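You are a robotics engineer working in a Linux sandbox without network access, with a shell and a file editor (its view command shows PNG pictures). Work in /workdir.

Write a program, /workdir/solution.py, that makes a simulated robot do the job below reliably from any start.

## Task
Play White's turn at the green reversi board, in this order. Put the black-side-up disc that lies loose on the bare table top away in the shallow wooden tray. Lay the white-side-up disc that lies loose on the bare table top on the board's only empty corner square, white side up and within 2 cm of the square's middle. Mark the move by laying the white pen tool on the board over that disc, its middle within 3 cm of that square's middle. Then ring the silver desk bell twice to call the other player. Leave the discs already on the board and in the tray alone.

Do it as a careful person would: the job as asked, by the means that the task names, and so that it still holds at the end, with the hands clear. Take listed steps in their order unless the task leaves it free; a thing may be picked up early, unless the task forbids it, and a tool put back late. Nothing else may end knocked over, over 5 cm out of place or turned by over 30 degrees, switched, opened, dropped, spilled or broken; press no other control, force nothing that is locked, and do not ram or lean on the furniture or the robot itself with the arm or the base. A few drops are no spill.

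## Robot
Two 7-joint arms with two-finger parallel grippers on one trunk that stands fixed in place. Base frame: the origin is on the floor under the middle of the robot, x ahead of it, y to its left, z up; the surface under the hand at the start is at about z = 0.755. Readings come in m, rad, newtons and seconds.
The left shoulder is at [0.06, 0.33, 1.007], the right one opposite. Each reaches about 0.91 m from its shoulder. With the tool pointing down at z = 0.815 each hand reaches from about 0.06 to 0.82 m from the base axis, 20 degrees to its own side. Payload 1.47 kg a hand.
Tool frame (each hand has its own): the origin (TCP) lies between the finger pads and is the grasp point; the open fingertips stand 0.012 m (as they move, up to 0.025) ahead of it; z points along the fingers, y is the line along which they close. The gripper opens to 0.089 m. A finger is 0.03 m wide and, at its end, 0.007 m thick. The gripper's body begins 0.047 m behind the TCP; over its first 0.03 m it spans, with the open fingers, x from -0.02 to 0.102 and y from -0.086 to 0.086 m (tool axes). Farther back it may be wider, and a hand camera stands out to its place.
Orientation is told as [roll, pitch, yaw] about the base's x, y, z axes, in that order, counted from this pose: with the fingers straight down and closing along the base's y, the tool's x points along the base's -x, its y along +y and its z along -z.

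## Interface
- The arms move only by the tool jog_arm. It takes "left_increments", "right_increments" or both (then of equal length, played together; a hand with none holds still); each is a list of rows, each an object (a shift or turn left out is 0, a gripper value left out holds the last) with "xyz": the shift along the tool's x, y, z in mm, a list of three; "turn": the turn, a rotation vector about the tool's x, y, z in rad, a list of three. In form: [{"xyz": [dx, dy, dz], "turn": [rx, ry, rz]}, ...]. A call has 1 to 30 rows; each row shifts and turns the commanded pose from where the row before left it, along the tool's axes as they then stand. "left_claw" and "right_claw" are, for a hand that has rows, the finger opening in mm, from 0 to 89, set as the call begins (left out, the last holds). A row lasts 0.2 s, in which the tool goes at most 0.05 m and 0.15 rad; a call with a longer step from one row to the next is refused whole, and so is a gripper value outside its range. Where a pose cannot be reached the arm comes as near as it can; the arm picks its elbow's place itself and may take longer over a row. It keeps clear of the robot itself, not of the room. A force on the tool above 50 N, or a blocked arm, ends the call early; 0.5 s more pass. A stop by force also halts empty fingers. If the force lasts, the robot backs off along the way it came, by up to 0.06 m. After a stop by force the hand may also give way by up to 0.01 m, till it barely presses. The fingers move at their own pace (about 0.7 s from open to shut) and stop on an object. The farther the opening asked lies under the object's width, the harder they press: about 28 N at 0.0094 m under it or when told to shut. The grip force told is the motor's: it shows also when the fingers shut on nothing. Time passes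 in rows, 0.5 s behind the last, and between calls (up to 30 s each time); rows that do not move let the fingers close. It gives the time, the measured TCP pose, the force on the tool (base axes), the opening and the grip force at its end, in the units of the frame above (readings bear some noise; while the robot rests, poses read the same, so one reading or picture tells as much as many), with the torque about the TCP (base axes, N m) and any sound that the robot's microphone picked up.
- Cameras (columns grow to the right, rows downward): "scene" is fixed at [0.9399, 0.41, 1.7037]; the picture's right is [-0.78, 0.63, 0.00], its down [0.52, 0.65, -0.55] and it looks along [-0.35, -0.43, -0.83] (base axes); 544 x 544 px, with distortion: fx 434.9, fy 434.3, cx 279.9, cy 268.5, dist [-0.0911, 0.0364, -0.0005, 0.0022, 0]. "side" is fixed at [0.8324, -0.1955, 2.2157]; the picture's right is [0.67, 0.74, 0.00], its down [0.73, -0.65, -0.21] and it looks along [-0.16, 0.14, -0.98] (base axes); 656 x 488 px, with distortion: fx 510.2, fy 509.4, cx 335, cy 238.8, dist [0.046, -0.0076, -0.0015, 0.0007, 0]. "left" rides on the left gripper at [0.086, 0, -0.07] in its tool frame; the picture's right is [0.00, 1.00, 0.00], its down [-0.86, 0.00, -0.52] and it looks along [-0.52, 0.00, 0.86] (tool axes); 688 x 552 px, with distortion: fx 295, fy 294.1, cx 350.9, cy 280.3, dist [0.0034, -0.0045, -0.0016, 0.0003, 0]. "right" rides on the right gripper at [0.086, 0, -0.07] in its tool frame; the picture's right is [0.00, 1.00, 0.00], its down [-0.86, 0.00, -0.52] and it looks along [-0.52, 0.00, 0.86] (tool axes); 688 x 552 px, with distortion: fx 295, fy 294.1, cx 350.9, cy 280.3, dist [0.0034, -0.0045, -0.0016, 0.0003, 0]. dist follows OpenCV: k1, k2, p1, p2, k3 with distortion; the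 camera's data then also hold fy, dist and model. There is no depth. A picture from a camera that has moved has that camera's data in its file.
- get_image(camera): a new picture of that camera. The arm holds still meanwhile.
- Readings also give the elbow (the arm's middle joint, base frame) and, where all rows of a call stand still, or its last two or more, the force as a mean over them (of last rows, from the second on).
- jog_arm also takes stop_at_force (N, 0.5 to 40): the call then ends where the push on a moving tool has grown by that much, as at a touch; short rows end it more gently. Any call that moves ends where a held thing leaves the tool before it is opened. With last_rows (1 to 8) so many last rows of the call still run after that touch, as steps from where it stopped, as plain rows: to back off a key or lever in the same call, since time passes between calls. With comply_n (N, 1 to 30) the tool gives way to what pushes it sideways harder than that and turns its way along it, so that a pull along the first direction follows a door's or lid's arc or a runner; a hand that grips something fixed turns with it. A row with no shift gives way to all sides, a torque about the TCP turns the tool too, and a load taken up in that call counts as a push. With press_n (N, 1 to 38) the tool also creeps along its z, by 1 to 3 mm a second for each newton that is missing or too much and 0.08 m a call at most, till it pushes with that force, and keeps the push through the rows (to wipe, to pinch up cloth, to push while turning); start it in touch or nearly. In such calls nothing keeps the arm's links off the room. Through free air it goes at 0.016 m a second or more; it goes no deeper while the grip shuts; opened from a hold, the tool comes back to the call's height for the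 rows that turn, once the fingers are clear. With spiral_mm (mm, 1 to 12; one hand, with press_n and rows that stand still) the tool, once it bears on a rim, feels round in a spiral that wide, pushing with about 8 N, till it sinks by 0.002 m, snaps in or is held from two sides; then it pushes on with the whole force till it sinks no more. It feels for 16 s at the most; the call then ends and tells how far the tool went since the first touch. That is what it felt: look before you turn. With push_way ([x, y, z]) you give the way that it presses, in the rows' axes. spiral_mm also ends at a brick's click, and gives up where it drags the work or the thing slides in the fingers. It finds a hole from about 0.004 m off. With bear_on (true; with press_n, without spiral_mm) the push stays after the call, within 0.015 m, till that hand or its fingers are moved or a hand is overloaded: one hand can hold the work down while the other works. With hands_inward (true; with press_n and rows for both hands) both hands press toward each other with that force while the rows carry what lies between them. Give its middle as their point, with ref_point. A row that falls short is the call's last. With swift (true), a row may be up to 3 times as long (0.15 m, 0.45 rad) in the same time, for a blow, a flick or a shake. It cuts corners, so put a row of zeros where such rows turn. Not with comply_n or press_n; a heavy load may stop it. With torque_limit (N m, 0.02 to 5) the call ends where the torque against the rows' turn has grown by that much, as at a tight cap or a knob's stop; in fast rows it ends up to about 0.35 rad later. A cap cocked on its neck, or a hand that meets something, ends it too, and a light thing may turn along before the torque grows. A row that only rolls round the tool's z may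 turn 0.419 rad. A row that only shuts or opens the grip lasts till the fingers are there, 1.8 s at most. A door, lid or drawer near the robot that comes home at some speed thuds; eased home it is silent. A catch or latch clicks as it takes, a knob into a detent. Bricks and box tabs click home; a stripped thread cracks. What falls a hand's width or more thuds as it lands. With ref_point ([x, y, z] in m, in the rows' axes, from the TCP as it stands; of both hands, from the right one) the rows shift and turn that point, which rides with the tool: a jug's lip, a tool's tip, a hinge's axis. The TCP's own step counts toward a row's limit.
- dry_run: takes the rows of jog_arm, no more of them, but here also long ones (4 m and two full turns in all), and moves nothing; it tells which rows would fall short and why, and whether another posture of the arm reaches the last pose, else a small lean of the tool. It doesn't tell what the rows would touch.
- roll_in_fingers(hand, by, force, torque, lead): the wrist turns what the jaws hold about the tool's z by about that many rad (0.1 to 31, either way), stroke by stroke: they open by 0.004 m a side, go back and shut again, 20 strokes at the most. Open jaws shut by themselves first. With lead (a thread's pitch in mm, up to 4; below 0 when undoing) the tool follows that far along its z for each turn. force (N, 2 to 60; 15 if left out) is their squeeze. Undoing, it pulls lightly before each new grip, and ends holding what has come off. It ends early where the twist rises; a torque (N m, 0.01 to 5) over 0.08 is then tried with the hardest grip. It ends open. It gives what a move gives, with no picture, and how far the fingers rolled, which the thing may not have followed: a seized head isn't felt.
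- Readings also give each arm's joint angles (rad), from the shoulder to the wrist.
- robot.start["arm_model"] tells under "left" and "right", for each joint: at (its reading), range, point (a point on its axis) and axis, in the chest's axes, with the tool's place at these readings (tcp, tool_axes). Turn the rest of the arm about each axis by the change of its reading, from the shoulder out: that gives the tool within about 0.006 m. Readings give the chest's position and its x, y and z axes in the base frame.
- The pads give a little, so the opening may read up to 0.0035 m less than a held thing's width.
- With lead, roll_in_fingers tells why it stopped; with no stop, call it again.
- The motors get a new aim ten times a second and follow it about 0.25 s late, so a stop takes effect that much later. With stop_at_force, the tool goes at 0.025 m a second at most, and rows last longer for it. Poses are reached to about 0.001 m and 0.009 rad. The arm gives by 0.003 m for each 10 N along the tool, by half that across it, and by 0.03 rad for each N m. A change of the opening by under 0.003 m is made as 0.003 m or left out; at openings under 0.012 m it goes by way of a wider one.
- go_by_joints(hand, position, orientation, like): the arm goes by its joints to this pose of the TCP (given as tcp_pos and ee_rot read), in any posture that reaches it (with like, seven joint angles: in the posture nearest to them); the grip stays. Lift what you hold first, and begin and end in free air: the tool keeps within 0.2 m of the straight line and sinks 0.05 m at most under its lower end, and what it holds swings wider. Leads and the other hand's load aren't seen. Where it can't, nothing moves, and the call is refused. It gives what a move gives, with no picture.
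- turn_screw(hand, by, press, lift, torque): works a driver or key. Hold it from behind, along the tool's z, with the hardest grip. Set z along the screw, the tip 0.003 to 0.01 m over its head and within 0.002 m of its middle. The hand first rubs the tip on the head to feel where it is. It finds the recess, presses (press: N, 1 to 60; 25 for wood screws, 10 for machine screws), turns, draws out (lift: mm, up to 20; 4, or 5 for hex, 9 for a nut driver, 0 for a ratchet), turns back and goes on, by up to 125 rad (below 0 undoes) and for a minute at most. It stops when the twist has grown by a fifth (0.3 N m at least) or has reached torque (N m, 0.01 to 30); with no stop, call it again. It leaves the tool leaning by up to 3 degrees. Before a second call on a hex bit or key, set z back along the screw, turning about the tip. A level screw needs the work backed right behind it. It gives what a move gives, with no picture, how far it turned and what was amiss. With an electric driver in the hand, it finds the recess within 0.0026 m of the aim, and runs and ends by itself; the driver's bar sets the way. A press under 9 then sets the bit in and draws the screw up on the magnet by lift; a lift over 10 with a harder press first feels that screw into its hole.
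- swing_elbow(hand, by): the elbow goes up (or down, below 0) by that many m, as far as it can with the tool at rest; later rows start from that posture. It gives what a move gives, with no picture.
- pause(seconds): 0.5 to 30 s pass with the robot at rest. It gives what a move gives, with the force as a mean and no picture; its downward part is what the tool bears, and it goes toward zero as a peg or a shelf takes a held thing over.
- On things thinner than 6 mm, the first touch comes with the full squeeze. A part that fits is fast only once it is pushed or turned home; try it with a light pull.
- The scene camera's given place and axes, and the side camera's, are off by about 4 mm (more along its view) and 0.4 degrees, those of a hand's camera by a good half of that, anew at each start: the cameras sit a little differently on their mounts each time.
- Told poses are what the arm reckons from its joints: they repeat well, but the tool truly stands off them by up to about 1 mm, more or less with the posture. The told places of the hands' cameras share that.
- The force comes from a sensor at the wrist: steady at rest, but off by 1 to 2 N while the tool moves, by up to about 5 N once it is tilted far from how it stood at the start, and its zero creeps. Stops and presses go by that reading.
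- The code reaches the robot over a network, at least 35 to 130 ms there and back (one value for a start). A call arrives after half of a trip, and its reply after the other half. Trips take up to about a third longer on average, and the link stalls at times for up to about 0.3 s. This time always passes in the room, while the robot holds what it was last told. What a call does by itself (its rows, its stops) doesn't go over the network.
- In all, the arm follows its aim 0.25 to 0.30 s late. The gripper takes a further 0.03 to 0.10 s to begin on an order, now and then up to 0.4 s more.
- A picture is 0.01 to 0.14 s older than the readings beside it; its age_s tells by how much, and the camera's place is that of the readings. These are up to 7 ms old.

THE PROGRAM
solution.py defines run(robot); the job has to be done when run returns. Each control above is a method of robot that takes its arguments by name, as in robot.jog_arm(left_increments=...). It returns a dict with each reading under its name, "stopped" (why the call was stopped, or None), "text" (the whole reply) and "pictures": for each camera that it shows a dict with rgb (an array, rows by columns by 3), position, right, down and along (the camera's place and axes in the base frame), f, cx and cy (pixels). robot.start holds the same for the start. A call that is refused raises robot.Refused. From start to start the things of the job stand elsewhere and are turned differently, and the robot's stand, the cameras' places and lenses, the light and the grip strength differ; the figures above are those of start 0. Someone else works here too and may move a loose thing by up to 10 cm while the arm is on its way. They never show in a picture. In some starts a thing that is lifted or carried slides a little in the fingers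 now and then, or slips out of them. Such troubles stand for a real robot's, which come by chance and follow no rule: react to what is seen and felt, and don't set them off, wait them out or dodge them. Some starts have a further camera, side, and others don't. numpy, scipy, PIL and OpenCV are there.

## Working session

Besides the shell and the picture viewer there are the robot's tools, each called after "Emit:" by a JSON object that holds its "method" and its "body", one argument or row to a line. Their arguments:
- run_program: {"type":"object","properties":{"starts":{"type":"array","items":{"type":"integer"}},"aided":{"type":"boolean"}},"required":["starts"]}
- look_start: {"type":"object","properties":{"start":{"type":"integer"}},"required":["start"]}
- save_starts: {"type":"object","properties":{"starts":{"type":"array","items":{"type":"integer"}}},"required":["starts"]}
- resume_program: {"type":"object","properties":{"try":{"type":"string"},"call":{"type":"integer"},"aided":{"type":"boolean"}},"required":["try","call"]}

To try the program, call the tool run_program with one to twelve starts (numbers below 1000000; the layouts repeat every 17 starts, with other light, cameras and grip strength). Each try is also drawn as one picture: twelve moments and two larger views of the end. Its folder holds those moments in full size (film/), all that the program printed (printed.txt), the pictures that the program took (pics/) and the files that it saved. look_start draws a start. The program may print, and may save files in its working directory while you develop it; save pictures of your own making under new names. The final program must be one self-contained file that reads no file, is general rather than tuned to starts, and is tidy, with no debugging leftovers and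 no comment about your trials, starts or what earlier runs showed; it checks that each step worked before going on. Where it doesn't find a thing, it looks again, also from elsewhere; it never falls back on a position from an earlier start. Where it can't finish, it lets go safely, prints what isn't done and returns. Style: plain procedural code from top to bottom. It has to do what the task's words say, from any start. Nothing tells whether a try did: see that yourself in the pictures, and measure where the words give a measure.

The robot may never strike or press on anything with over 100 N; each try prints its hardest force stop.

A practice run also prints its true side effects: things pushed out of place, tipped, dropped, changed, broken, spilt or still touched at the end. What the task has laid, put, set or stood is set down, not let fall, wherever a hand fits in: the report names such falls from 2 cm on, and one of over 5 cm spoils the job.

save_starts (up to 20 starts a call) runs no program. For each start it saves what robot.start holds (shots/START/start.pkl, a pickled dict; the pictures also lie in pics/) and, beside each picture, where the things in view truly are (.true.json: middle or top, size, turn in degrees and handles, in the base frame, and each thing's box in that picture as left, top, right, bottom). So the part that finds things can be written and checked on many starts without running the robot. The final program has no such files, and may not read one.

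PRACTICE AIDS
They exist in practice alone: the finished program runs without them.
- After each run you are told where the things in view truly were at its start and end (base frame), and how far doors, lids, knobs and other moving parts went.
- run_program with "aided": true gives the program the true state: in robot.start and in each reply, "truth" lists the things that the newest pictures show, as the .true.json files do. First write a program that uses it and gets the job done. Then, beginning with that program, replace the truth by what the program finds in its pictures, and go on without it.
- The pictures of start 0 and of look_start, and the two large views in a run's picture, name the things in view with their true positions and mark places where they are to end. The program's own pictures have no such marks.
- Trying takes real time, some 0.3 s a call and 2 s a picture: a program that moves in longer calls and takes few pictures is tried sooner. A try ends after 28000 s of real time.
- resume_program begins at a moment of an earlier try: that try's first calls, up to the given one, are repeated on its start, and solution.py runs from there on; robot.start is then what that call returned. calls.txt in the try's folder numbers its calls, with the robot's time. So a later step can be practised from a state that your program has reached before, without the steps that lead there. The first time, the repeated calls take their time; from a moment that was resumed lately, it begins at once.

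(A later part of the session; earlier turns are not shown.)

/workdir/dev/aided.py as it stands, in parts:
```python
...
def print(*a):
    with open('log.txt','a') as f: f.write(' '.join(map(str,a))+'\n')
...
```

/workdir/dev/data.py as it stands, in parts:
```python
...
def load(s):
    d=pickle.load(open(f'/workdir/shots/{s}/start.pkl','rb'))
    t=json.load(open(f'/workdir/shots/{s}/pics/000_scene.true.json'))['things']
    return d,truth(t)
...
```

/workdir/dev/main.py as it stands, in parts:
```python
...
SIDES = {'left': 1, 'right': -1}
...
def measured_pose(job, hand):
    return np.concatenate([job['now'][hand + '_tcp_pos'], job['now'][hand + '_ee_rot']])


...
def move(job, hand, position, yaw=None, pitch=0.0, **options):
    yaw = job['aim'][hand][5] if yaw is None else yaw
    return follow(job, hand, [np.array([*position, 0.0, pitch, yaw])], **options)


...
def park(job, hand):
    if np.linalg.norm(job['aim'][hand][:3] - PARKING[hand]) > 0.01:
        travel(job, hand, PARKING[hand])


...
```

Emit:
{"method": "run_program", "body": {
  "starts": [145,146,147,148,149,150,151,152,153,154,155,156],
  "aided": true
}}

```text
start 145: the program ran to its end; ended at 176 s after 113 calls; force stops 0; side effects: none; picture: runs/026_start145/film.png
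truly, at the start (base frame, m): reversi disc middle [0.328, 0.127, 0.728], turned 163.0 degrees; disc tray top [0.545, 0.15, 0.729], turned -90.0 degrees; reversi disc middle [0.406, 0.021, 0.728], turned 176.0 degrees; board square a eight top [0.603, -0.103, 0.778], turned -90.0 degrees; pen tool middle [0.257, -0.073, 0.73], turned -90.0 degrees; reversi board middle [0.75, -0.25, 0.769], turned -90.0 degrees; bell plunger middle [0.74, 0.12, 0.783], slid to -0.0 (shut 0.0, open 0.005); reversi disc middle [0.529, 0.15, 0.733], turned -40.0 degrees; reversi disc middle [0.602, -0.189, 0.781], turned 78.0 degrees; reversi disc middle [0.601, -0.228, 0.781], turned -171.0 degrees; disc tray middle [0.545, 0.15, 0.733], turned -90.0 degrees; reversi disc middle [0.563, 0.2, 0.733], turned -90.0 degrees; reversi disc middle [0.604, -0.271, 0.781], turned -60.0 degrees; reversi disc middle [0.562, 0.1, 0.733], turned 10.0 degrees; reversi disc middle [0.643, -0.187, 0.781], turned -70.0 degrees; reversi disc middle [0.645, -0.143, 0.781], turned 179.0 degrees
truly, at the end (base frame, m): reversi disc middle [0.567, 0.149, 0.733], turned 163.0 degrees; disc tray top [0.545, 0.15, 0.729], turned -90.0 degrees; reversi disc middle [0.61, -0.104, 0.781], turned 176.0 degrees; board square a eight top [0.603, -0.103, 0.778], turned -90.0 degrees; pen tool middle [0.599, -0.1, 0.79], turned 0.0 degrees; reversi board middle [0.75, -0.25, 0.769], turned -90.0 degrees; bell plunger middle [0.741, 0.12, 0.783], slid to -0.0 (shut 0.0, open 0.005); hand gel cap middle [0.508, -0.63, 0.805], turned -70.0 degrees; hand gel bottle middle [0.508, -0.63, 0.764], turned -70.0 degrees; tablet middle [0.608, -0.657, 0.801], turned -118.0 degrees; reversi disc middle [0.605, -0.399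, 0.781], turned 88.0 degrees; reversi disc middle [0.603, -0.354, 0.781], turned 51.0 degrees; tablet stand middle [0.608, -0.657, 0.775], turned -118.0 degrees; reversi disc middle [0.646, -0.4, 0.781], turned -77.0 degrees; reversi disc middle [0.601, -0.313, 0.781], turned -23.0 degrees; reversi disc middle [0.645, -0.357, 0.781], turned 14.0 degrees
truly, parts that move: bell plunger slides from 0 (shut) to 5 (open) mm: -0 at the start, -0 to 5 on the way, -0 at the end; zero key slides from 0 (shut) to 2 (open) mm: -0 at the start, -0 to -0 on the way, -0 at the end; count key slides from 0 (shut) to 3 (open) mm: -0 at the start, -0 to -0 on the way, -0 at the end
White's turn is played.

start 146: the program ran to its end; ended at 175 s after 121 calls; force stops 0; side effects: none; picture: runs/026_start146/film.png
truly, at the start (base frame, m): reversi disc middle [0.381, 0.132, 0.728], turned 2.0 degrees; disc tray top [0.545, 0.15, 0.729], turned -90.0 degrees; reversi disc middle [0.448, 0.031, 0.728], turned 123.0 degrees; board square a eight top [0.603, -0.103, 0.778], turned -90.0 degrees; pen tool middle [0.276, -0.07, 0.73], turned -90.0 degrees; reversi board middle [0.75, -0.25, 0.769], turned -90.0 degrees; bell plunger middle [0.74, 0.12, 0.783], slid to -0.0 (shut 0.0, open 0.005); reversi disc middle [0.602, -0.189, 0.781], turned 78.0 degrees; reversi disc middle [0.645, -0.143, 0.781], turned 179.0 degrees; reversi disc middle [0.643, -0.187, 0.781], turned -70.0 degrees; reversi disc middle [0.601, -0.228, 0.781], turned -171.0 degrees; reversi disc middle [0.644, -0.23, 0.781], turned 41.0 degrees; reversi disc middle [0.687, -0.186, 0.781], turned 142.0 degrees; reversi disc middle [0.604, -0.271, 0.781], turned -60.0 degrees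; reversi disc middle [0.645, -0.269, 0.781], turned 115.0 degrees; reversi disc middle [0.691, -0.228, 0.781], turned -144.0 degrees
truly, at the end (base frame, m): reversi disc middle [0.568, 0.151, 0.733], turned 2.0 degrees; disc tray top [0.545, 0.15, 0.729], turned -90.0 degrees; reversi disc middle [0.609, -0.103, 0.781], turned 98.0 degrees; board square a eight top [0.603, -0.103, 0.778], turned -90.0 degrees; pen tool middle [0.598, -0.098, 0.79], turned 0.0 degrees; reversi board middle [0.75, -0.25, 0.769], turned -90.0 degrees; bell plunger middle [0.74, 0.12, 0.783], slid to -0.0 (shut 0.0, open 0.005); hand gel cap middle [0.508, -0.63, 0.805], turned -70.0 degrees; hand gel bottle middle [0.508, -0.63, 0.764], turned -70.0 degrees; tablet middle [0.608, -0.657, 0.801], turned -118.0 degrees; reversi disc middle [0.605, -0.399, 0.781], turned 88.0 degrees; reversi disc middle [0.603, -0.354, 0.781], turned 51.0 degrees; tablet stand middle [0.608, -0.657, 0.775], turned -118.0 degrees; reversi disc middle [0.646, -0.4, 0.781], turned -77.0 degrees; reversi disc middle [0.601, -0.313, 0.781], turned -23.0 degrees; reversi disc middle [0.645, -0.357, 0.781], turned 14.0 degrees
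truly, parts that move: bell plunger slides from 0 (shut) to 5 (open) mm: -0 at the start, -0 to 4.9 on the way, -0 at the end; zero key slides from 0 (shut) to 2 (open) mm: -0 at the start, -0 to -0 on the way, -0 at the end; count key slides from 0 (shut) to 3 (open) mm: -0 at the start, -0 to -0 on the way, -0 at the end
White's turn is played.

start 147: the program ran to its end; ended at 193 s after 130 calls; force stops 0; side effects: none; picture: runs/026_start147/film.png
truly, at the start (base frame, m): reversi disc middle [0.416, 0.129, 0.728], turned -177.0 degrees; disc tray top [0.545, 0.15, 0.729], turned -90.0 degrees; reversi disc middle [0.394, -0.019, 0.728], turned 109.0 degrees; board square a eight top [0.603, -0.103, 0.778], turned -90.0 degrees; pen tool middle [0.277, -0.058, 0.73], turned -90.0 degrees; reversi board middle [0.75, -0.25, 0.769], turned -90.0 degrees; bell plunger middle [0.74, 0.12, 0.783], slid to -0.0 (shut 0.0, open 0.005); reversi disc middle [0.602, -0.189, 0.781], turned 78.0 degrees; reversi disc middle [0.601, -0.228, 0.781], turned -171.0 degrees; reversi disc middle [0.604, -0.271, 0.781], turned -60.0 degrees; reversi disc middle [0.643, -0.187, 0.781], turned -70.0 degrees; reversi disc middle [0.644, -0.23, 0.781], turned 41.0 degrees; reversi disc middle [0.645, -0.143, 0.781], turned 179.0 degrees; reversi disc middle [0.601, -0.313, 0.781], turned -23.0 degrees; reversi disc middle [0.645, -0.269, 0.781], turned 115.0 degrees; reversi disc middle [0.687, -0.186, 0.781], turned 142.0 degrees
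truly, at the end (base frame, m): reversi disc middle [0.567, 0.15, 0.733], turned -176.0 degrees; disc tray top [0.545, 0.15, 0.729], turned -90.0 degrees; reversi disc middle [0.609, -0.102, 0.781], turned 110.0 degrees; board square a eight top [0.603, -0.103, 0.778], turned -90.0 degrees; pen tool middle [0.598, -0.1, 0.79], turned -1.0 degrees; reversi board middle [0.75, -0.25, 0.769], turned -90.0 degrees; bell plunger middle [0.74, 0.12, 0.783], slid to -0.0 (shut 0.0, open 0.005); hand gel cap middle [0.508, -0.63, 0.805], turned -70.0 degrees; hand gel bottle middle [0.508, -0.63, 0.764], turned -70.0 degrees; tablet middle [0.608, -0.657, 0.801], turned -118.0 degrees; reversi disc middle [0.605, -0.399, 0.781], turned 88.0 degrees; reversi disc middle [0.603, -0.354, 0.781], turned 51.0 degrees; tablet stand middle [0.608, -0.657, 0.775], turned -118.0 degrees; reversi disc middle [0.646, -0.4, 0.781], turned -77.0 degrees; reversi disc middle [0.601, -0.313, 0.781], turned -23.0 degrees; reversi disc middle [0.645, -0.357, 0.781], turned 14.0 degrees
truly, parts that move: bell plunger slides from 0 (shut) to 5 (open) mm: -0 at the start, -0 to 4.7 on the way, -0 at the end; zero key slides from 0 (shut) to 2 (open) mm: -0 at the start, -0 to -0 on the way, -0 at the end; count key slides from 0 (shut) to 3 (open) mm: -0 at the start, -0 to -0 on the way, -0 at the end
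White's turn is played.

start 148: the program ran to its end; ended at 181 s after 131 calls; force stops 0; side effects: none; picture: runs/026_start148/film.png
truly, at the start (base frame, m): reversi disc middle [0.41, 0.133, 0.728], turned 93.0 degrees; disc tray top [0.545, 0.15, 0.729], turned -90.0 degrees; reversi disc middle [0.392, -0.026, 0.728], turned 124.0 degrees; board square a eight top [0.603, -0.103, 0.778], turned -90.0 degrees; pen tool middle [0.286, -0.061, 0.73], turned -90.0 degrees; reversi board middle [0.75, -0.25, 0.769], turned -90.0 degrees; bell plunger middle [0.74, 0.12, 0.783], slid to -0.0 (shut 0.0, open 0.005); reversi disc middle [0.601, -0.228, 0.781], turned -171.0 degrees; reversi disc middle [0.604, -0.271, 0.781], turned -60.0 degrees; reversi disc middle [0.602, -0.189, 0.781], turned 78.0 degrees; reversi disc middle [0.644, -0.23, 0.781], turned 41.0 degrees; reversi disc middle [0.645, -0.269, 0.781], turned 115.0 degrees; reversi disc middle [0.643, -0.187, 0.781], turned -70.0 degrees; reversi disc middle [0.601, -0.313, 0.781], turned -23.0 degrees; reversi disc middle [0.647, -0.311, 0.781], turned -134.0 degrees; reversi disc middle [0.691, -0.228, 0.781], turned -144.0 degrees
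truly, at the end (base frame, m): reversi disc middle [0.567, 0.151, 0.733], turned 97.0 degrees; disc tray top [0.545, 0.15, 0.729], turned -90.0 degrees; reversi disc middle [0.609, -0.102, 0.781], turned 124.0 degrees; board square a eight top [0.603, -0.103, 0.778], turned -90.0 degrees; pen tool middle [0.599, -0.1, 0.79], turned -1.0 degrees; reversi board middle [0.75, -0.25, 0.769], turned -90.0 degrees; bell plunger middle [0.741, 0.12, 0.783], slid to -0.0 (shut 0.0, open 0.005); hand gel cap middle [0.508, -0.63, 0.805], turned -70.0 degrees; hand gel bottle middle [0.508, -0.63, 0.764], turned -70.0 degrees; tablet middle [0.608, -0.657, 0.801], turned -118.0 degrees; reversi disc middle [0.605, -0.399, 0.781], turned 88.0 degrees; reversi disc middle [0.603, -0.354, 0.781], turned 51.0 degrees; tablet stand middle [0.608, -0.657, 0.775], turned -118.0 degrees; reversi disc middle [0.646, -0.4, 0.781], turned -77.0 degrees; reversi disc middle [0.601, -0.313, 0.781], turned -23.0 degrees; reversi disc middle [0.645, -0.357, 0.781], turned 14.0 degrees
truly, parts that move: bell plunger slides from 0 (shut) to 5 (open) mm: -0 at the start, -0 to 4.9 on the way, -0 at the end; zero key slides from 0 (shut) to 2 (open) mm: -0 at the start, -0 to -0 on the way, -0 at the end; count key slides from 0 (shut) to 3 (open) mm: -0 at the start, -0 to -0 on the way, -0 at the end
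White's turn is played.

start 149: the program ran to its end; ended at 189 s after 129 calls; force stops 0; side effects: none; picture: runs/026_start149/film.png
truly, at the start (base frame, m): reversi disc middle [0.412, 0.117, 0.728], turned 152.0 degrees; disc tray top [0.595, 0.15, 0.729], turned -90.0 degrees; reversi disc middle [0.496, 0.047, 0.728], turned 53.0 degrees; board square a eight top [0.653, -0.103, 0.778], turned -90.0 degrees; pen tool middle [0.384, -0.057, 0.73], turned -90.0 degrees; reversi board middle [0.8, -0.25, 0.769], turned -90.0 degrees; bell plunger middle [0.79, 0.12, 0.783], slid to -0.0 (shut 0.0, open 0.005); reversi disc middle [0.579, 0.15, 0.733], turned -40.0 degrees; disc tray middle [0.595, 0.15, 0.733], turned -90.0 degrees; reversi disc middle [0.613, 0.2, 0.733], turned -90.0 degrees; reversi disc middle [0.612, 0.1, 0.733], turned 10.0 degrees; reversi disc middle [0.652, -0.189, 0.781], turned 78.0 degrees; reversi disc middle [0.651, -0.228, 0.781], turned -171.0 degrees; reversi disc middle [0.654, -0.271, 0.781], turned -60.0 degrees; reversi disc middle [0.693, -0.187, 0.781], turned -70.0 degrees; reversi disc middle [0.695, -0.143, 0.781], turned 179.0 degrees
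truly, at the end (base frame, m): reversi disc middle [0.616, 0.151, 0.733], turned 152.0 degrees; disc tray top [0.595, 0.15, 0.729], turned -90.0 degrees; reversi disc middle [0.66, -0.104, 0.781], turned 53.0 degrees; board square a eight top [0.653, -0.103, 0.778], turned -90.0 degrees; pen tool middle [0.651, -0.099, 0.79], turned 0.0 degrees; reversi board middle [0.8, -0.25, 0.769], turned -90.0 degrees; bell plunger middle [0.791, 0.12, 0.783], slid to -0.0 (shut 0.0, open 0.005); hand gel cap middle [0.558, -0.63, 0.805], turned -70.0 degrees; hand gel bottle middle [0.558, -0.63, 0.764], turned -70.0 degrees; tablet middle [0.658, -0.657, 0.801], turned -118.0 degrees; reversi disc middle [0.655, -0.399, 0.781], turned 88.0 degrees; reversi disc middle [0.653, -0.354, 0.781], turned 51.0 degrees; tablet stand middle [0.658, -0.657, 0.775], turned -118.0 degrees; reversi disc middle [0.651, -0.313, 0.781], turned -23.0 degrees; reversi disc middle [0.696, -0.4, 0.781], turned -77.0 degrees; reversi disc middle [0.695, -0.357, 0.781], turned 14.0 degrees
truly, parts that move: bell plunger slides from 0 (shut) to 5 (open) mm: -0 at the start, -0 to 4.9 on the way, -0 at the end; zero key slides from 0 (shut) to 2 (open) mm: -0 at the start, -0 to -0 on the way, -0 at the end; count key slides from 0 (shut) to 3 (open) mm: -0 at the start, -0 to -0 on the way, -0 at the end
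White's turn is played.

start 150: the program ran to its end; ended at 188 s after 131 calls; force stops 0; side effects: none; picture: runs/026_start150/film.png
truly, at the start (base frame, m): reversi disc middle [0.435, 0.081, 0.728], turned 73.0 degrees; disc tray top [0.595, 0.1, 0.729], turned -90.0 degrees; reversi disc middle [0.449, -0.041, 0.728], turned 92.0 degrees; board square a eight top [0.653, -0.153, 0.778], turned -90.0 degrees; pen tool middle [0.402, -0.115, 0.73], turned -90.0 degrees; reversi board middle [0.8, -0.3, 0.769], turned -90.0 degrees; bell plunger middle [0.79, 0.07, 0.783], slid to -0.0 (shut 0.0, open 0.005); reversi disc middle [0.579, 0.1, 0.733], turned -40.0 degrees; disc tray middle [0.595, 0.1, 0.733], turned -90.0 degrees; reversi disc middle [0.613, 0.15, 0.733], turned -90.0 degrees; reversi disc middle [0.652, -0.239, 0.781], turned 78.0 degrees; reversi disc middle [0.651, -0.278, 0.781], turned -171.0 degrees; reversi disc middle [0.612, 0.05, 0.733], turned 10.0 degrees; reversi disc middle [0.654, -0.321, 0.781], turned -60.0 degrees; reversi disc middle [0.695, -0.193, 0.781], turned 179.0 degrees; reversi disc middle [0.693, -0.237, 0.781], turned -70.0 degrees
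truly, at the end (base frame, m): reversi disc middle [0.617, 0.097, 0.733], turned 73.0 degrees; disc tray top [0.595, 0.1, 0.729], turned -90.0 degrees; reversi disc middle [0.66, -0.153, 0.781], turned 95.0 degrees; board square a eight top [0.653, -0.153, 0.778], turned -90.0 degrees; pen tool middle [0.651, -0.148, 0.79], turned 1.0 degrees; reversi board middle [0.8, -0.3, 0.769], turned -90.0 degrees; bell plunger middle [0.792, 0.069, 0.783], slid to -0.0 (shut 0.0, open 0.005); hand gel cap middle [0.558, -0.68, 0.805], turned -70.0 degrees; hand gel bottle middle [0.558, -0.68, 0.764], turned -70.0 degrees; reversi disc middle [0.655, -0.449, 0.781], turned 88.0 degrees; reversi disc middle [0.653, -0.404, 0.781], turned 51.0 degrees; reversi disc middle [0.651, -0.363, 0.781], turned -23.0 degrees; tablet middle [0.658, -0.707, 0.801], turned -118.0 degrees; reversi disc middle [0.696, -0.45, 0.781], turned -77.0 degrees; reversi disc middle [0.654, -0.321, 0.781], turned -60.0 degrees; reversi disc middle [0.695, -0.407, 0.781], turned 14.0 degrees
truly, parts that move: bell plunger slides from 0 (shut) to 5 (open) mm: -0 at the start, -0 to 4.8 on the way, -0 at the end; zero key slides from 0 (shut) to 2 (open) mm: -0 at the start, -0 to -0 on the way, -0 at the end; count key slides from 0 (shut) to 3 (open) mm: -0 at the start, -0 to -0 on the way, -0 at the end
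White's turn is played.

start 151: the program ran to its end; ended at 183 s after 123 calls; force stops 0; side effects: none; picture: runs/026_start151/film.png
truly, at the start (base frame, m): reversi disc middle [0.313, 0.09, 0.728], turned -119.0 degrees; disc tray top [0.545, 0.15, 0.729], turned -90.0 degrees; reversi disc middle [0.41, 0.001, 0.728], turned 116.0 degrees; board square a eight top [0.603, -0.103, 0.778], turned -90.0 degrees; pen tool middle [0.294, -0.071, 0.73], turned -90.0 degrees; reversi board middle [0.75, -0.25, 0.769], turned -90.0 degrees; bell plunger middle [0.74, 0.12, 0.783], slid to -0.0 (shut 0.0, open 0.005); reversi disc middle [0.529, 0.15, 0.733], turned -40.0 degrees; reversi disc middle [0.563, 0.2, 0.733], turned -90.0 degrees; disc tray middle [0.545, 0.15, 0.733], turned -90.0 degrees; reversi disc middle [0.562, 0.1, 0.733], turned 10.0 degrees; reversi disc middle [0.602, -0.189, 0.781], turned 78.0 degrees; reversi disc middle [0.601, -0.228, 0.781], turned -171.0 degrees; reversi disc middle [0.604, -0.271, 0.781], turned -60.0 degrees; reversi disc middle [0.643, -0.187, 0.781], turned -70.0 degrees; reversi disc middle [0.645, -0.143, 0.781], turned 179.0 degrees
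truly, at the end (base frame, m): reversi disc middle [0.567, 0.149, 0.733], turned -119.0 degrees; disc tray top [0.545, 0.15, 0.729], turned -90.0 degrees; reversi disc middle [0.61, -0.103, 0.781], turned 116.0 degrees; board square a eight top [0.603, -0.103, 0.778], turned -90.0 degrees; pen tool middle [0.599, -0.098, 0.79], turned 0.0 degrees; reversi board middle [0.75, -0.25, 0.769], turned -90.0 degrees; bell plunger middle [0.74, 0.12, 0.783], slid to -0.0 (shut 0.0, open 0.005); hand gel cap middle [0.508, -0.63, 0.805], turned -70.0 degrees; hand gel bottle middle [0.508, -0.63, 0.764], turned -70.0 degrees; tablet middle [0.608, -0.657, 0.801], turned -118.0 degrees; reversi disc middle [0.605, -0.399, 0.781], turned 88.0 degrees; reversi disc middle [0.603, -0.354, 0.781], turned 51.0 degrees; tablet stand middle [0.608, -0.657, 0.775], turned -118.0 degrees; reversi disc middle [0.646, -0.4, 0.781], turned -77.0 degrees; reversi disc middle [0.601, -0.313, 0.781], turned -23.0 degrees; reversi disc middle [0.645, -0.357, 0.781], turned 14.0 degrees
truly, parts that move: bell plunger slides from 0 (shut) to 5 (open) mm: -0 at the start, -0 to 4.7 on the way, -0 at the end; zero key slides from 0 (shut) to 2 (open) mm: -0 at the start, -0 to -0 on the way, -0 at the end; count key slides from 0 (shut) to 3 (open) mm: -0 at the start, -0 to -0 on the way, -0 at the end
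White's turn is played.

start 152: the program ran to its end; ended at 188 s after 129 calls; force stops 0; side effects: none; picture: runs/026_start152/film.png
truly, at the start (base frame, m): reversi disc middle [0.358, 0.152, 0.728], turned -86.0 degrees; disc tray top [0.545, 0.2, 0.729], turned -90.0 degrees; reversi disc middle [0.387, 0.042, 0.728], turned 84.0 degrees; board square a eight top [0.603, -0.053, 0.778], turned -90.0 degrees; pen tool middle [0.34, 0.0, 0.73], turned -90.0 degrees; reversi board middle [0.75, -0.2, 0.769], turned -90.0 degrees; bell plunger middle [0.74, 0.17, 0.783], slid to -0.0 (shut 0.0, open 0.005); reversi disc middle [0.602, -0.139, 0.781], turned 78.0 degrees; reversi disc middle [0.601, -0.178, 0.781], turned -171.0 degrees; reversi disc middle [0.604, -0.22, 0.781], turned -60.0 degrees; reversi disc middle [0.643, -0.136, 0.781], turned -70.0 degrees; reversi disc middle [0.645, -0.093, 0.781], turned 179.0 degrees; reversi disc middle [0.644, -0.18, 0.781], turned 41.0 degrees; reversi disc middle [0.601, -0.263, 0.781], turned -23.0 degrees; reversi disc middle [0.645, -0.219, 0.781], turned 115.0 degrees; reversi disc middle [0.604, -0.304, 0.781], turned 51.0 degrees
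truly, at the end (base frame, m): reversi disc middle [0.567, 0.2, 0.733], turned -86.0 degrees; disc tray top [0.545, 0.2, 0.729], turned -90.0 degrees; reversi disc middle [0.608, -0.052, 0.781], turned 84.0 degrees; board square a eight top [0.603, -0.053, 0.778], turned -90.0 degrees; pen tool middle [0.597, -0.049, 0.79], turned 0.0 degrees; reversi board middle [0.75, -0.2, 0.769], turned -90.0 degrees; bell plunger middle [0.74, 0.17, 0.783], slid to -0.0 (shut 0.0, open 0.005); hand gel cap middle [0.508, -0.58, 0.805], turned -70.0 degrees; hand gel bottle middle [0.508, -0.58, 0.764], turned -70.0 degrees; tablet middle [0.608, -0.606, 0.801], turned -118.0 degrees; tablet stand middle [0.609, -0.607, 0.775], turned -118.0 degrees; reversi disc middle [0.605, -0.349, 0.781], turned 88.0 degrees; black clock key middle [0.352, -0.846, 0.779], slid to -0.0 (shut 0.0, open 0.004); reversi disc middle [0.604, -0.304, 0.781], turned 51.0 degrees; reversi disc middle [0.646, -0.349, 0.781], turned -77.0 degrees; reversi disc middle [0.601, -0.263, 0.781], turned -23.0 degrees
truly, parts that move: bell plunger slides from 0 (shut) to 5 (open) mm: -0 at the start, -0 to 4.9 on the way, -0 at the end; black clock key slides from 0 (shut) to 4 (open) mm: -0 at the start, -0 to -0 on the way, -0 at the end; zero key slides from 0 (shut) to 2 (open) mm: -0 at the start, -0 to -0 on the way, -0 at the end; count key slides from 0 (shut) to 3 (open) mm: -0 at the start, -0 to -0 on the way, -0 at the end
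White's turn is played.

start 153: the program ran to its end; ended at 185 s after 119 calls; force stops 0; side effects: none; picture: runs/026_start153/film.png
truly, at the start (base frame, m): reversi disc middle [0.369, 0.165, 0.728], turned 121.0 degrees; disc tray top [0.545, 0.2, 0.729], turned -90.0 degrees; reversi disc middle [0.416, 0.051, 0.728], turned 37.0 degrees; board square a eight top [0.603, -0.053, 0.778], turned -90.0 degrees; pen tool middle [0.353, -0.011, 0.73], turned -90.0 degrees; reversi board middle [0.75, -0.2, 0.769], turned -90.0 degrees; bell plunger middle [0.74, 0.17, 0.783], slid to -0.0 (shut 0.0, open 0.005); reversi disc middle [0.602, -0.139, 0.781], turned 78.0 degrees; reversi disc middle [0.601, -0.178, 0.781], turned -171.0 degrees; reversi disc middle [0.604, -0.221, 0.781], turned -60.0 degrees; reversi disc middle [0.643, -0.137, 0.781], turned -70.0 degrees; reversi disc middle [0.645, -0.093, 0.781], turned 179.0 degrees; reversi disc middle [0.644, -0.18, 0.781], turned 41.0 degrees; reversi disc middle [0.601, -0.263, 0.781], turned -23.0 degrees; reversi disc middle [0.645, -0.219, 0.781], turned 115.0 degrees; reversi disc middle [0.687, -0.136, 0.781], turned 142.0 degrees
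truly, at the end (base frame, m): reversi disc middle [0.568, 0.2, 0.733], turned 121.0 degrees; disc tray top [0.545, 0.2, 0.729], turned -90.0 degrees; reversi disc middle [0.607, -0.054, 0.781], turned 37.0 degrees; board square a eight top [0.603, -0.053, 0.778], turned -90.0 degrees; pen tool middle [0.598, -0.051, 0.79], turned 0.0 degrees; reversi board middle [0.75, -0.2, 0.769], turned -90.0 degrees; bell plunger middle [0.74, 0.17, 0.783], slid to -0.0 (shut 0.0, open 0.005); hand gel cap middle [0.508, -0.58, 0.805], turned -70.0 degrees; hand gel bottle middle [0.508, -0.58, 0.764], turned -70.0 degrees; tablet middle [0.608, -0.607, 0.801], turned -118.0 degrees; tablet stand middle [0.608, -0.607, 0.775], turned -118.0 degrees; reversi disc middle [0.605, -0.349, 0.781], turned 88.0 degrees; black clock key middle [0.352, -0.846, 0.779], slid to -0.0 (shut 0.0, open 0.004); reversi disc middle [0.603, -0.304, 0.781], turned 51.0 degrees; reversi disc middle [0.646, -0.35, 0.781], turned -77.0 degrees; reversi disc middle [0.601, -0.263, 0.781], turned -23.0 degrees
truly, parts that move: bell plunger slides from 0 (shut) to 5 (open) mm: -0 at the start, -0 to 4.8 on the way, -0 at the end; black clock key slides from 0 (shut) to 4 (open) mm: -0 at the start, -0 to -0 on the way, -0 at the end; zero key slides from 0 (shut) to 2 (open) mm: -0 at the start, -0 to -0 on the way, -0 at the end; count key slides from 0 (shut) to 3 (open) mm: -0 at the start, -0 to -0 on the way, -0 at the end
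White's turn is played.

start 154: the program ran to its end; ended at 178 s after 123 calls; force stops 0; side effects: none; picture: runs/026_start154/film.png
truly, at the start (base frame, m): reversi disc middle [0.371, 0.164, 0.728], turned 162.0 degrees; disc tray top [0.545, 0.2, 0.729], turned -90.0 degrees; reversi disc middle [0.395, 0.056, 0.728], turned 80.0 degrees; board square a eight top [0.603, -0.053, 0.778], turned -90.0 degrees; pen tool middle [0.333, -0.013, 0.73], turned -90.0 degrees; reversi board middle [0.75, -0.2, 0.769], turned -90.0 degrees; bell plunger middle [0.74, 0.17, 0.783], slid to -0.0 (shut 0.0, open 0.005); reversi disc middle [0.602, -0.139, 0.781], turned 78.0 degrees; reversi disc middle [0.601, -0.178, 0.781], turned -171.0 degrees; reversi disc middle [0.643, -0.137, 0.781], turned -70.0 degrees; reversi disc middle [0.645, -0.093, 0.781], turned 179.0 degrees; reversi disc middle [0.604, -0.221, 0.781], turned -60.0 degrees; reversi disc middle [0.644, -0.18, 0.781], turned 41.0 degrees; reversi disc middle [0.601, -0.263, 0.781], turned -23.0 degrees; reversi disc middle [0.645, -0.219, 0.781], turned 115.0 degrees; reversi disc middle [0.687, -0.136, 0.781], turned 142.0 degrees
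truly, at the end (base frame, m): reversi disc middle [0.567, 0.2, 0.733], turned 162.0 degrees; disc tray top [0.545, 0.2, 0.729], turned -90.0 degrees; reversi disc middle [0.61, -0.054, 0.781], turned 80.0 degrees; board square a eight top [0.603, -0.053, 0.778], turned -90.0 degrees; pen tool middle [0.598, -0.05, 0.79], turned 0.0 degrees; reversi board middle [0.75, -0.2, 0.769], turned -90.0 degrees; bell plunger middle [0.741, 0.17, 0.783], slid to -0.0 (shut 0.0, open 0.005); hand gel cap middle [0.508, -0.58, 0.805], turned -70.0 degrees; hand gel bottle middle [0.508, -0.58, 0.764], turned -70.0 degrees; tablet middle [0.608, -0.607, 0.801], turned -118.0 degrees; tablet stand middle [0.608, -0.607, 0.775], turned -118.0 degrees; reversi disc middle [0.605, -0.349, 0.781], turned 88.0 degrees; black clock key middle [0.352, -0.846, 0.779], slid to -0.0 (shut 0.0, open 0.004); reversi disc middle [0.603, -0.304, 0.781], turned 51.0 degrees; reversi disc middle [0.646, -0.35, 0.781], turned -77.0 degrees; reversi disc middle [0.601, -0.263, 0.781], turned -23.0 degrees
truly, parts that move: bell plunger slides from 0 (shut) to 5 (open) mm: -0 at the start, -0 to 4.8 on the way, -0 at the end; black clock key slides from 0 (shut) to 4 (open) mm: -0 at the start, -0 to -0 on the way, -0 at the end; zero key slides from 0 (shut) to 2 (open) mm: -0 at the start, -0 to -0 on the way, -0 at the end; count key slides from 0 (shut) to 3 (open) mm: -0 at the start, -0 to -0 on the way, -0 at the end
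White's turn is played.

start 155: the program ran to its end; ended at 176 s after 123 calls; force stops 0; side effects: none; picture: runs/026_start155/film.png
truly, at the start (base frame, m): reversi disc middle [0.349, 0.104, 0.728], turned -145.0 degrees; disc tray top [0.545, 0.2, 0.729], turned -90.0 degrees; reversi disc middle [0.39, 0.05, 0.728], turned -90.0 degrees; board square a eight top [0.603, -0.053, 0.778], turned -90.0 degrees; pen tool middle [0.315, -0.026, 0.73], turned -90.0 degrees; reversi board middle [0.75, -0.2, 0.769], turned -90.0 degrees; bell plunger middle [0.74, 0.17, 0.783], slid to -0.0 (shut 0.0, open 0.005); reversi disc middle [0.604, -0.221, 0.781], turned -60.0 degrees; reversi disc middle [0.645, -0.219, 0.781], turned 115.0 degrees; reversi disc middle [0.644, -0.18, 0.781], turned 41.0 degrees; reversi disc middle [0.601, -0.178, 0.781], turned -171.0 degrees; reversi disc middle [0.647, -0.261, 0.781], turned -134.0 degrees; reversi disc middle [0.601, -0.263, 0.781], turned -23.0 degrees; reversi disc middle [0.687, -0.222, 0.781], turned -33.0 degrees; reversi disc middle [0.691, -0.178, 0.781], turned -144.0 degrees; reversi disc middle [0.686, -0.263, 0.781], turned 152.0 degrees
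truly, at the end (base frame, m): reversi disc middle [0.569, 0.199, 0.733], turned -143.0 degrees; disc tray top [0.545, 0.2, 0.729], turned -90.0 degrees; reversi disc middle [0.608, -0.054, 0.781], turned -90.0 degrees; board square a eight top [0.603, -0.053, 0.778], turned -90.0 degrees; pen tool middle [0.597, -0.051, 0.79], turned 0.0 degrees; reversi board middle [0.75, -0.2, 0.769], turned -90.0 degrees; bell plunger middle [0.74, 0.17, 0.783], slid to -0.0 (shut 0.0, open 0.005); hand gel cap middle [0.508, -0.58, 0.805], turned -70.0 degrees; hand gel bottle middle [0.508, -0.58, 0.764], turned -70.0 degrees; tablet middle [0.608, -0.607, 0.801], turned -118.0 degrees; tablet stand middle [0.608, -0.607, 0.775], turned -118.0 degrees; reversi disc middle [0.605, -0.349, 0.781], turned 88.0 degrees; black clock key middle [0.352, -0.846, 0.779], slid to -0.0 (shut 0.0, open 0.004); reversi disc middle [0.603, -0.304, 0.781], turned 51.0 degrees; reversi disc middle [0.646, -0.35, 0.781], turned -77.0 degrees; reversi disc middle [0.601, -0.263, 0.781], turned -23.0 degrees
truly, parts that move: bell plunger slides from 0 (shut) to 5 (open) mm: -0 at the start, -0 to 4.9 on the way, -0 at the end; black clock key slides from 0 (shut) to 4 (open) mm: -0 at the start, -0 to -0 on the way, -0 at the end; zero key slides from 0 (shut) to 2 (open) mm: -0 at the start, -0 to -0 on the way, -0 at the end; count key slides from 0 (shut) to 3 (open) mm: -0 at the start, -0 to -0 on the way, -0 at the end
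White's turn is played.

start 156: the program ran to its end; ended at 188 s after 134 calls; force stops 0; side effects: none; picture: runs/026_start156/film.png
truly, at the start (base frame, m): reversi disc middle [0.312, 0.094, 0.728], turned 158.0 degrees; disc tray top [0.545, 0.15, 0.729], turned -90.0 degrees; reversi disc middle [0.39, 0.0, 0.728], turned -90.0 degrees; board square a eight top [0.603, -0.103, 0.778], turned -90.0 degrees; pen tool middle [0.294, -0.071, 0.73], turned -90.0 degrees; reversi board middle [0.75, -0.25, 0.769], turned -90.0 degrees; bell plunger middle [0.74, 0.12, 0.783], slid to -0.0 (shut 0.0, open 0.005); reversi disc middle [0.602, -0.189, 0.781], turned 78.0 degrees; reversi disc middle [0.601, -0.228, 0.781], turned -171.0 degrees; reversi disc middle [0.529, 0.15, 0.733], turned -40.0 degrees; reversi disc middle [0.604, -0.271, 0.781], turned -60.0 degrees; disc tray middle [0.545, 0.15, 0.733], turned -90.0 degrees; reversi disc middle [0.563, 0.2, 0.733], turned -90.0 degrees; reversi disc middle [0.601, -0.313, 0.781], turned -23.0 degrees; reversi disc middle [0.643, -0.187, 0.781], turned -70.0 degrees; reversi disc middle [0.644, -0.23, 0.781], turned 41.0 degrees
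truly, at the end (base frame, m): reversi disc middle [0.567, 0.15, 0.733], turned 158.0 degrees; disc tray top [0.545, 0.15, 0.729], turned -90.0 degrees; reversi disc middle [0.61, -0.105, 0.781], turned -85.0 degrees; board square a eight top [0.603, -0.103, 0.778], turned -90.0 degrees; pen tool middle [0.599, -0.098, 0.79], turned 0.0 degrees; reversi board middle [0.75, -0.25, 0.769], turned -90.0 degrees; bell plunger middle [0.741, 0.12, 0.783], slid to -0.0 (shut 0.0, open 0.005); hand gel cap middle [0.508, -0.63, 0.805], turned -70.0 degrees; hand gel bottle middle [0.508, -0.63, 0.764], turned -70.0 degrees; tablet middle [0.608, -0.657, 0.801], turned -118.0 degrees; reversi disc middle [0.605, -0.399, 0.781], turned 88.0 degrees; reversi disc middle [0.603, -0.354, 0.781], turned 51.0 degrees; tablet stand middle [0.608, -0.657, 0.775], turned -118.0 degrees; reversi disc middle [0.646, -0.4, 0.781], turned -77.0 degrees; reversi disc middle [0.601, -0.313, 0.781], turned -23.0 degrees; reversi disc middle [0.645, -0.357, 0.781], turned 14.0 degrees
truly, parts that move: bell plunger slides from 0 (shut) to 5 (open) mm: -0 at the start, -0 to 4.8 on the way, -0 at the end; zero key slides from 0 (shut) to 2 (open) mm: -0 at the start, -0 to -0 on the way, -0 at the end; count key slides from 0 (shut) to 3 (open) mm: -0 at the start, -0 to -0 on the way, -0 at the end
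White's turn is played.
```

```bash
cd /workdir; python dev/sm.py 026
```

```text
026_start145 176.3 black[22, -1] white[6, -1] pen[-4, 3] q7 2.922 clicks 2 sup [0.72, 1, 1, 0.92, 0.83]
026_start146 174.9 black[23, 1] white[6, 0] pen[-5, 5] q7 2.583 clicks 2 sup [0.72, 1, 1, 0.85, 0.85]
026_start147 193.3 black[22, 0] white[6, 1] pen[-5, 3] q7 2.962 clicks 2 sup [0.73, 1, 1, 0.9, 0.83]
026_start148 181.0 black[22, 1] white[6, 1] pen[-4, 3] q7 2.909 clicks 2 sup [0.72, 1, 1, 1, 0.71]
026_start149 189.3 black[21, 1] white[7, -1] pen[-2, 4] q7 2.086 clicks 2 sup [1, 1, 1, 0.98, 0.71]
026_start150 188.1 black[22, -3] white[7, 0] pen[-2, 5] q7 2.075 clicks 2 sup [1, 1, 1, 0.9, 0.98]
026_start151 182.7 black[22, -1] white[6, 0] pen[-4, 5] q7 2.922 clicks 2 sup [0.7, 1, 1, 1, 0.81]
026_start152 187.6 black[22, 0] white[5, 1] pen[-6, 4] q7 2.63 clicks 2 sup [0.7, 1, 1, 0.9, 0.92]
026_start153 184.8 black[23, 0] white[4, -1] pen[-5, 2] q7 2.639 clicks 2 sup [0.64, 1, 1, 0.92, 0.88]
026_start154 178.0 black[22, 0] white[7, -1] pen[-5, 3] q7 2.763 clicks 2 sup [0.72, 1, 1, 0.9, 0.85]
026_start155 175.8 black[24, -1] white[5, -1] pen[-6, 2] q7 2.67 clicks 2 sup [0.69, 1, 1, 0.94, 0.92]
026_start156 187.7 black[22, 0] white[7, -2] pen[-4, 5] q7 2.976 clicks 2 sup [0.73, 1, 1, 0.9, 0.73]
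      101.2 still_there white; 101.2 pick_up white
```

View /workdir/runs/026_start150/film.png

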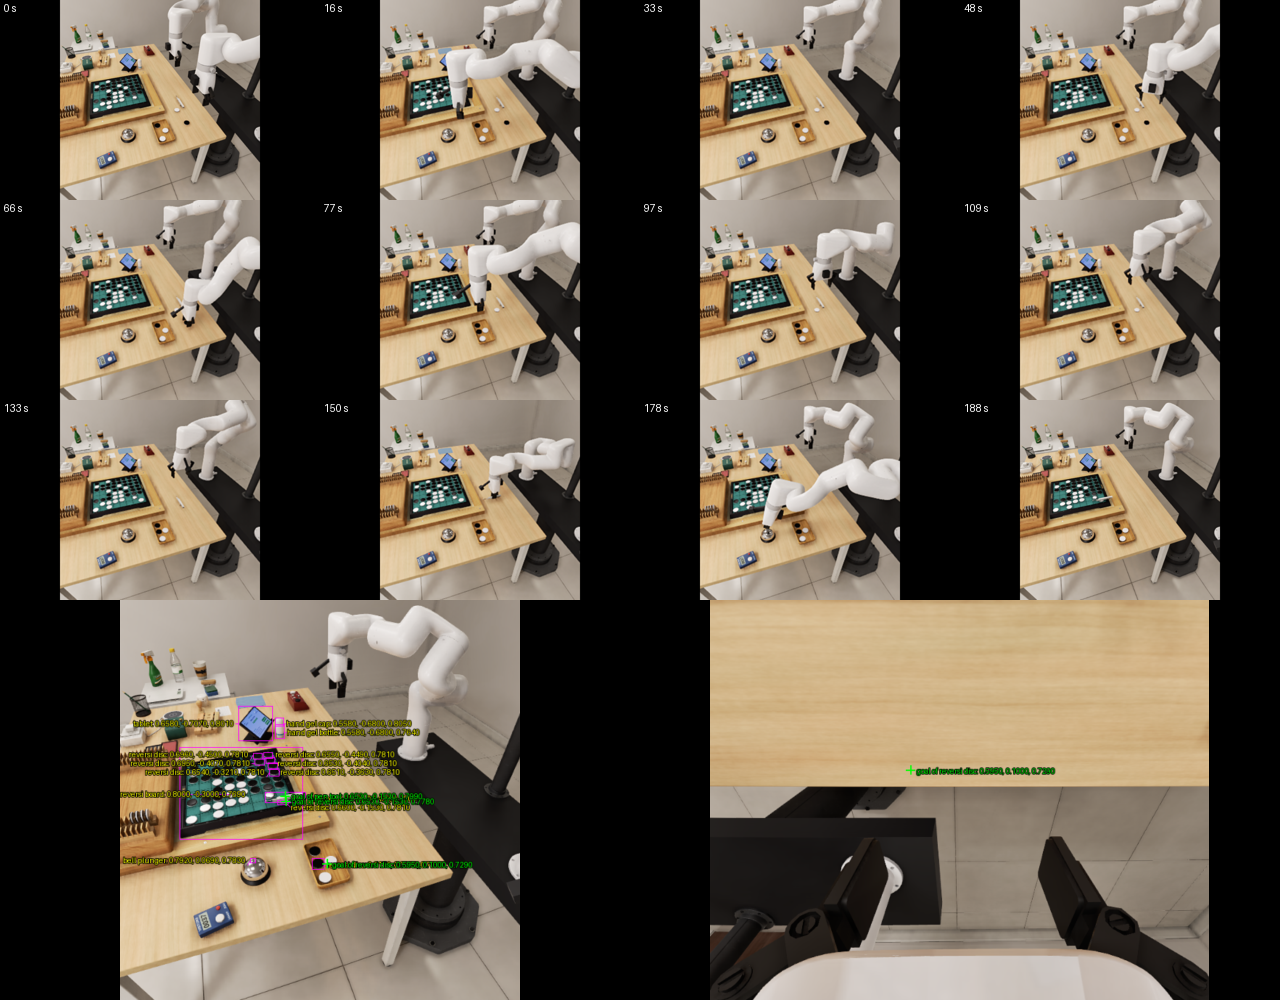

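```bash
cd /workdir; awk '$1>=128 && $1<=165' runs/026_start156/log.txt | grep -v "pic \|observe\|measure_board" | cut -c1-200; python - <<'E'
import pickle
s=pickle.load(open('shots/0/start.pkl','rb'))
print([j['range'] for j in s['arm_model']['right']['joints']] if 'joints' in s['arm_model']['right'] else s['arm_model']['right'])
E
```

```text
 133.4    jog right 9 [0.2908, -0.0764, 0.9448] [0.0, 0.002, -1.573] w 0.0888 g 0.0 q7 -0.52  
 134.6    jog right 1 [0.2901, -0.0761, 0.9446] [-0.002, 0.002, -1.572] w 0.0888 g 0.1 q7 -0.52  
 134.6 find . pen right -> <pen [0.2902, -0.051, 0.7247] yaw=4.710 s=1.00>
 134.6 plan_grasp . right <pen [0.2902, -0.051, 0.7247] yaw=4.710 s=1.00> <None [0.5872, -0.1024, 0.7753] yaw=-0.001 s=0.00> [] -> [4.7103,0.0000,0.0575]
 135.9    jog right 1 [0.2902, -0.0762, 0.9447] [-0.002, 0.002, -1.572] w 0.0888 g 0.1 q7 -0.52  
 137.9    jog right 5 [0.2906, -0.0601, 0.7797] [0.0, -0.002, -1.576] w 0.0288 g 0.1 q7 -0.723  
 137.9 still_there . right <pen [0.2901, -0.051, 0.7247] yaw=4.710 s=1.00> -> True
 141.2    jog right 15 [0.2901, -0.0602, 0.7496] [0.0, 0.0, -1.576] w 0.0288 g 0.1 q7 -0.869  stopped in row 13 (right hand): the force on the tool changed by as much as was asked; the
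 141.2 feel_down . right [0.2901, -0.06, 0.7247] 0.7247 -> 0.7246
 141.2 still_there . right <pen [0.2901, -0.051, 0.7247] yaw=4.710 s=1.00> -> True
 142.3    jog right 1 [0.2901, -0.0599, 0.7505] [0.002, 0.002, -1.576] w 0.0288 g 0.1 q7 -0.864  
 143.4    jog right 1 [0.2908, -0.0605, 0.7508] [0.002, 0.002, -1.576] w 0.0124 g 23.5 q7 -0.867  
 144.2    jog right 1 [0.2903, -0.0607, 0.7623] [0.002, 0.002, -1.576] w 0.0124 g 23.5 q7 -0.805  
 144.2 pick_up . right <pen [0.2901, -0.051, 0.7247] yaw=4.710 s=1.00> 4.7103 0.0000 True -> True
 147.5    jog right 13 [0.3778, -0.1022, 0.766] [-0.002, 0.002, -0.002] w 0.0124 g 23.6 q7 -2.658  
 147.5 carry . right pen [0.3772, -0.1021, 0.7753] -0.0013 -> True
 151.2    jog right 15 [0.5875, -0.1014, 0.825] [0.002, 0.002, 0.0] w 0.0124 g 23.8 q7 -2.883  
 151.2 carry . right pen [0.5872, -0.1024, 0.7753] -0.0013 -> True
 153.4    jog right 10 [0.5879, -0.1014, 0.8105] [0.0, 0.0, 0.0] w 0.0124 g 24.1 q7 -2.887  stopped in row 8 (right hand): the force on the tool changed by as much as was asked; the 
 153.4 feel_down . right [0.5873, -0.1021, 0.8254] 0.7845 -> 0.7855
 154.4    jog right 1 [0.5879, -0.1015, 0.8105] [0.0, 0.0, 0.0] w 0.0176 g 0.1 q7 -2.887  
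 155.9    jog right 4 [0.5872, -0.1017, 0.9443] [0.0, 0.0, 0.0] w 0.0176 g 0.0 q7 -2.822  
 157.6    jog right 5 [0.6095, -0.1159, 0.9443] [0.0, 0.0, -0.585] w 0.0888 g 0.1 q7 -2.32  
 157.6       TRUTH pen [0.599, -0.098, 0.79] yaw 0.0 tilt 1
 158.8    jog right 1 [0.6001, -0.1163, 0.944] [0.0, 0.0, -0.586] w 0.0888 g 0.0 q7 -2.309  
 158.8 find . pen right [0.5879, -0.1014, 0.8105] -> <pen [0.579, -0.1016, 0.7841] yaw=6.273 s=0.73>
 158.8 off_corner . [0.5995, -0.1018, 0.7841] -> [0.0007, 0.0031]
 158.8 off_corner . [0.6092, -0.1042, 0.7782] -> [-0.0016, -0.0066]
 158.8 is_over_disc . <pen [0.579, -0.1016, 0.7841] yaw=6.273 s=0.73> -> True
 163.3    jog right 13 [0.3394, -0.5197, 0.9808] [0.003, -0.003, -1.567] w 0.0888 g 0.1 q7 -1.773  
{'at': [-0.21642, 0.38589, 0.7648, 1.67499, -0.28431, 1.1952, -2.5241], 'range': [[-3.05433, 3.05433], [-2.02458, 2.05949], [-3.05433, 3.05433], [-0.05236, 3.15905], [-3.05433, 3.05433], [-1.65806, 3.10669], [-3.05433, 3.05433]], 'point': [[0.06, -0.33, 0.0], [0.06, -0.33, 0.0], [0.1677, -0.3537, 0.2714], [0.2098, -0.3257, 0.2572], [0.5045, -0.1433, 0.2009], [0.5045, -0.1433, 0.2009], [0.5666, -0.0993, 0.1039]], 'axis': [[0.0, 0.0, 1.0], [0.2147, 0.9767, 0.0], [0.3677, -0.0808, 0.9264], [-0.4716, 0.8424, 0.2607], [0.7589, 0.5383, -0.3665], [-0.5786, 0.8156, -0.0003], [0.0006, 0.0, -1.0]], 'slides': [False, False, False, False, False, False, False], 'tcp': [0.5667, -0.0993, -0.0459], 'tool_axes': [[-1.0, 0.0004, -0.0006], [0.0004, 1.0, 0.0], [0.0006, 0.0, -1.0]]}
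```

```bash
cd /workdir; for s in 145 147 148 151 156; do echo == $s; awk '{for(i=1;i<=NF;i++) if($i=="q7"){v=$(i+1); if(v>2.75||v<-2.75) print}}' runs/026_start$s/log.txt | cut -c1-130; done
```

```text
== 145
   6.1    jog right 7 [0.6686, -0.1543, 0.9508] [0.0, 0.002, -0.248] w 0.0888 g 0.0 q7 -2.922  
 142.4    jog right 15 [0.586, -0.1042, 0.8254] [-0.002, -0.002, 0.0] w 0.0124 g 25.7 q7 -2.861  
 144.6    jog right 10 [0.5868, -0.1041, 0.8102] [-0.002, -0.002, 0.0] w 0.0124 g 26.3 q7 -2.864  stopped in row 8 (right hand): t
 145.6    jog right 1 [0.5864, -0.1042, 0.8099] [-0.002, -0.002, 0.0] w 0.0176 g 0.0 q7 -2.864  
 147.1    jog right 4 [0.5862, -0.1055, 0.9439] [-0.002, -0.002, 0.0] w 0.0176 g 0.1 q7 -2.81  
== 147
 156.3    jog right 15 [0.5862, -0.1034, 0.8259] [0.0, 0.0, -0.005] w 0.0124 g 28.1 q7 -2.962  
 158.4    jog right 10 [0.5858, -0.1035, 0.8102] [0.0, 0.0, -0.005] w 0.0124 g 27.9 q7 -2.958  stopped in row 7 (right hand): the 
 159.5    jog right 1 [0.5858, -0.1035, 0.8102] [0.0, 0.0, -0.005] w 0.0176 g 0.0 q7 -2.958  
 161.0    jog right 4 [0.5855, -0.1036, 0.9439] [0.0, 0.0, -0.005] w 0.0176 g 0.1 q7 -2.885  
== 148
 145.8    jog right 15 [0.5874, -0.1037, 0.8261] [0.0, -0.003, -0.008] w 0.0124 g 28.0 q7 -2.899  
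 148.0    jog right 10 [0.5877, -0.1037, 0.8104] [-0.002, -0.005, -0.008] w 0.0124 g 28.0 q7 -2.909  stopped in row 8 (right hand)
 149.0    jog right 1 [0.5876, -0.1037, 0.8104] [-0.002, -0.005, -0.008] w 0.0176 g 0.0 q7 -2.909  
 150.4    jog right 4 [0.5875, -0.104, 0.9441] [0.004, -0.002, -0.002] w 0.0176 g 0.1 q7 -2.862  
== 151
   5.4    jog right 7 [0.6741, -0.1554, 0.9423] [0.002, 0.0, -0.251] w 0.0888 g 0.0 q7 -2.922  
 147.7    jog right 15 [0.5876, -0.1029, 0.8243] [0.002, 0.002, 0.004] w 0.0124 g 28.3 q7 -2.859  
 149.6    jog right 10 [0.5882, -0.1028, 0.8105] [0.002, 0.002, 0.004] w 0.0124 g 27.3 q7 -2.861  stopped in row 7 (right hand): t
 150.6    jog right 1 [0.5882, -0.1028, 0.8104] [0.002, 0.002, 0.004] w 0.0175 g 0.0 q7 -2.861  
 152.0    jog right 4 [0.5873, -0.1034, 0.9438] [0.002, 0.002, 0.002] w 0.0175 g 0.1 q7 -2.808  
== 156
   5.5    jog right 7 [0.6747, -0.1456, 0.9484] [-0.002, 0.003, -0.185] w 0.0888 g 0.2 q7 -2.976  
 151.2    jog right 15 [0.5875, -0.1014, 0.825] [0.002, 0.002, 0.0] w 0.0124 g 23.8 q7 -2.883  
 153.4    jog right 10 [0.5879, -0.1014, 0.8105] [0.0, 0.0, 0.0] w 0.0124 g 24.1 q7 -2.887  stopped in row 8 (right hand): the for
 154.4    jog right 1 [0.5879, -0.1015, 0.8105] [0.0, 0.0, 0.0] w 0.0176 g 0.1 q7 -2.887  
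 155.9    jog right 4 [0.5872, -0.1017, 0.9443] [0.0, 0.0, 0.0] w 0.0176 g 0.0 q7 -2.822  
```

```bash
cd /workdir; cp dev/main.py solution.py; cat >> solution.py <<'E'

def run(robot):
    job = {'robot': robot, 'now': robot.start, 'table': 0.7244, 'offsets': {},
           'waiting': [], 'gripped': False, 'shut': dict.fromkeys(SIDES, False), 'clicks': 0}
    job['aim'] = {hand: measured_pose(job, hand) for hand in SIDES}
    park(job,'left')
    for yaw in np.arange(0,1.3,0.12):
        ok=move(job,'right',np.array([0.587,-0.102,0.87]),yaw)
        r=job['now']; print(round(yaw,2),ok,r['right_tcp_pos'],r['right_ee_rot'],r['right_joint angles'],r['right_elbow'],r['stopped'])
E
```

```text
(no output)
```

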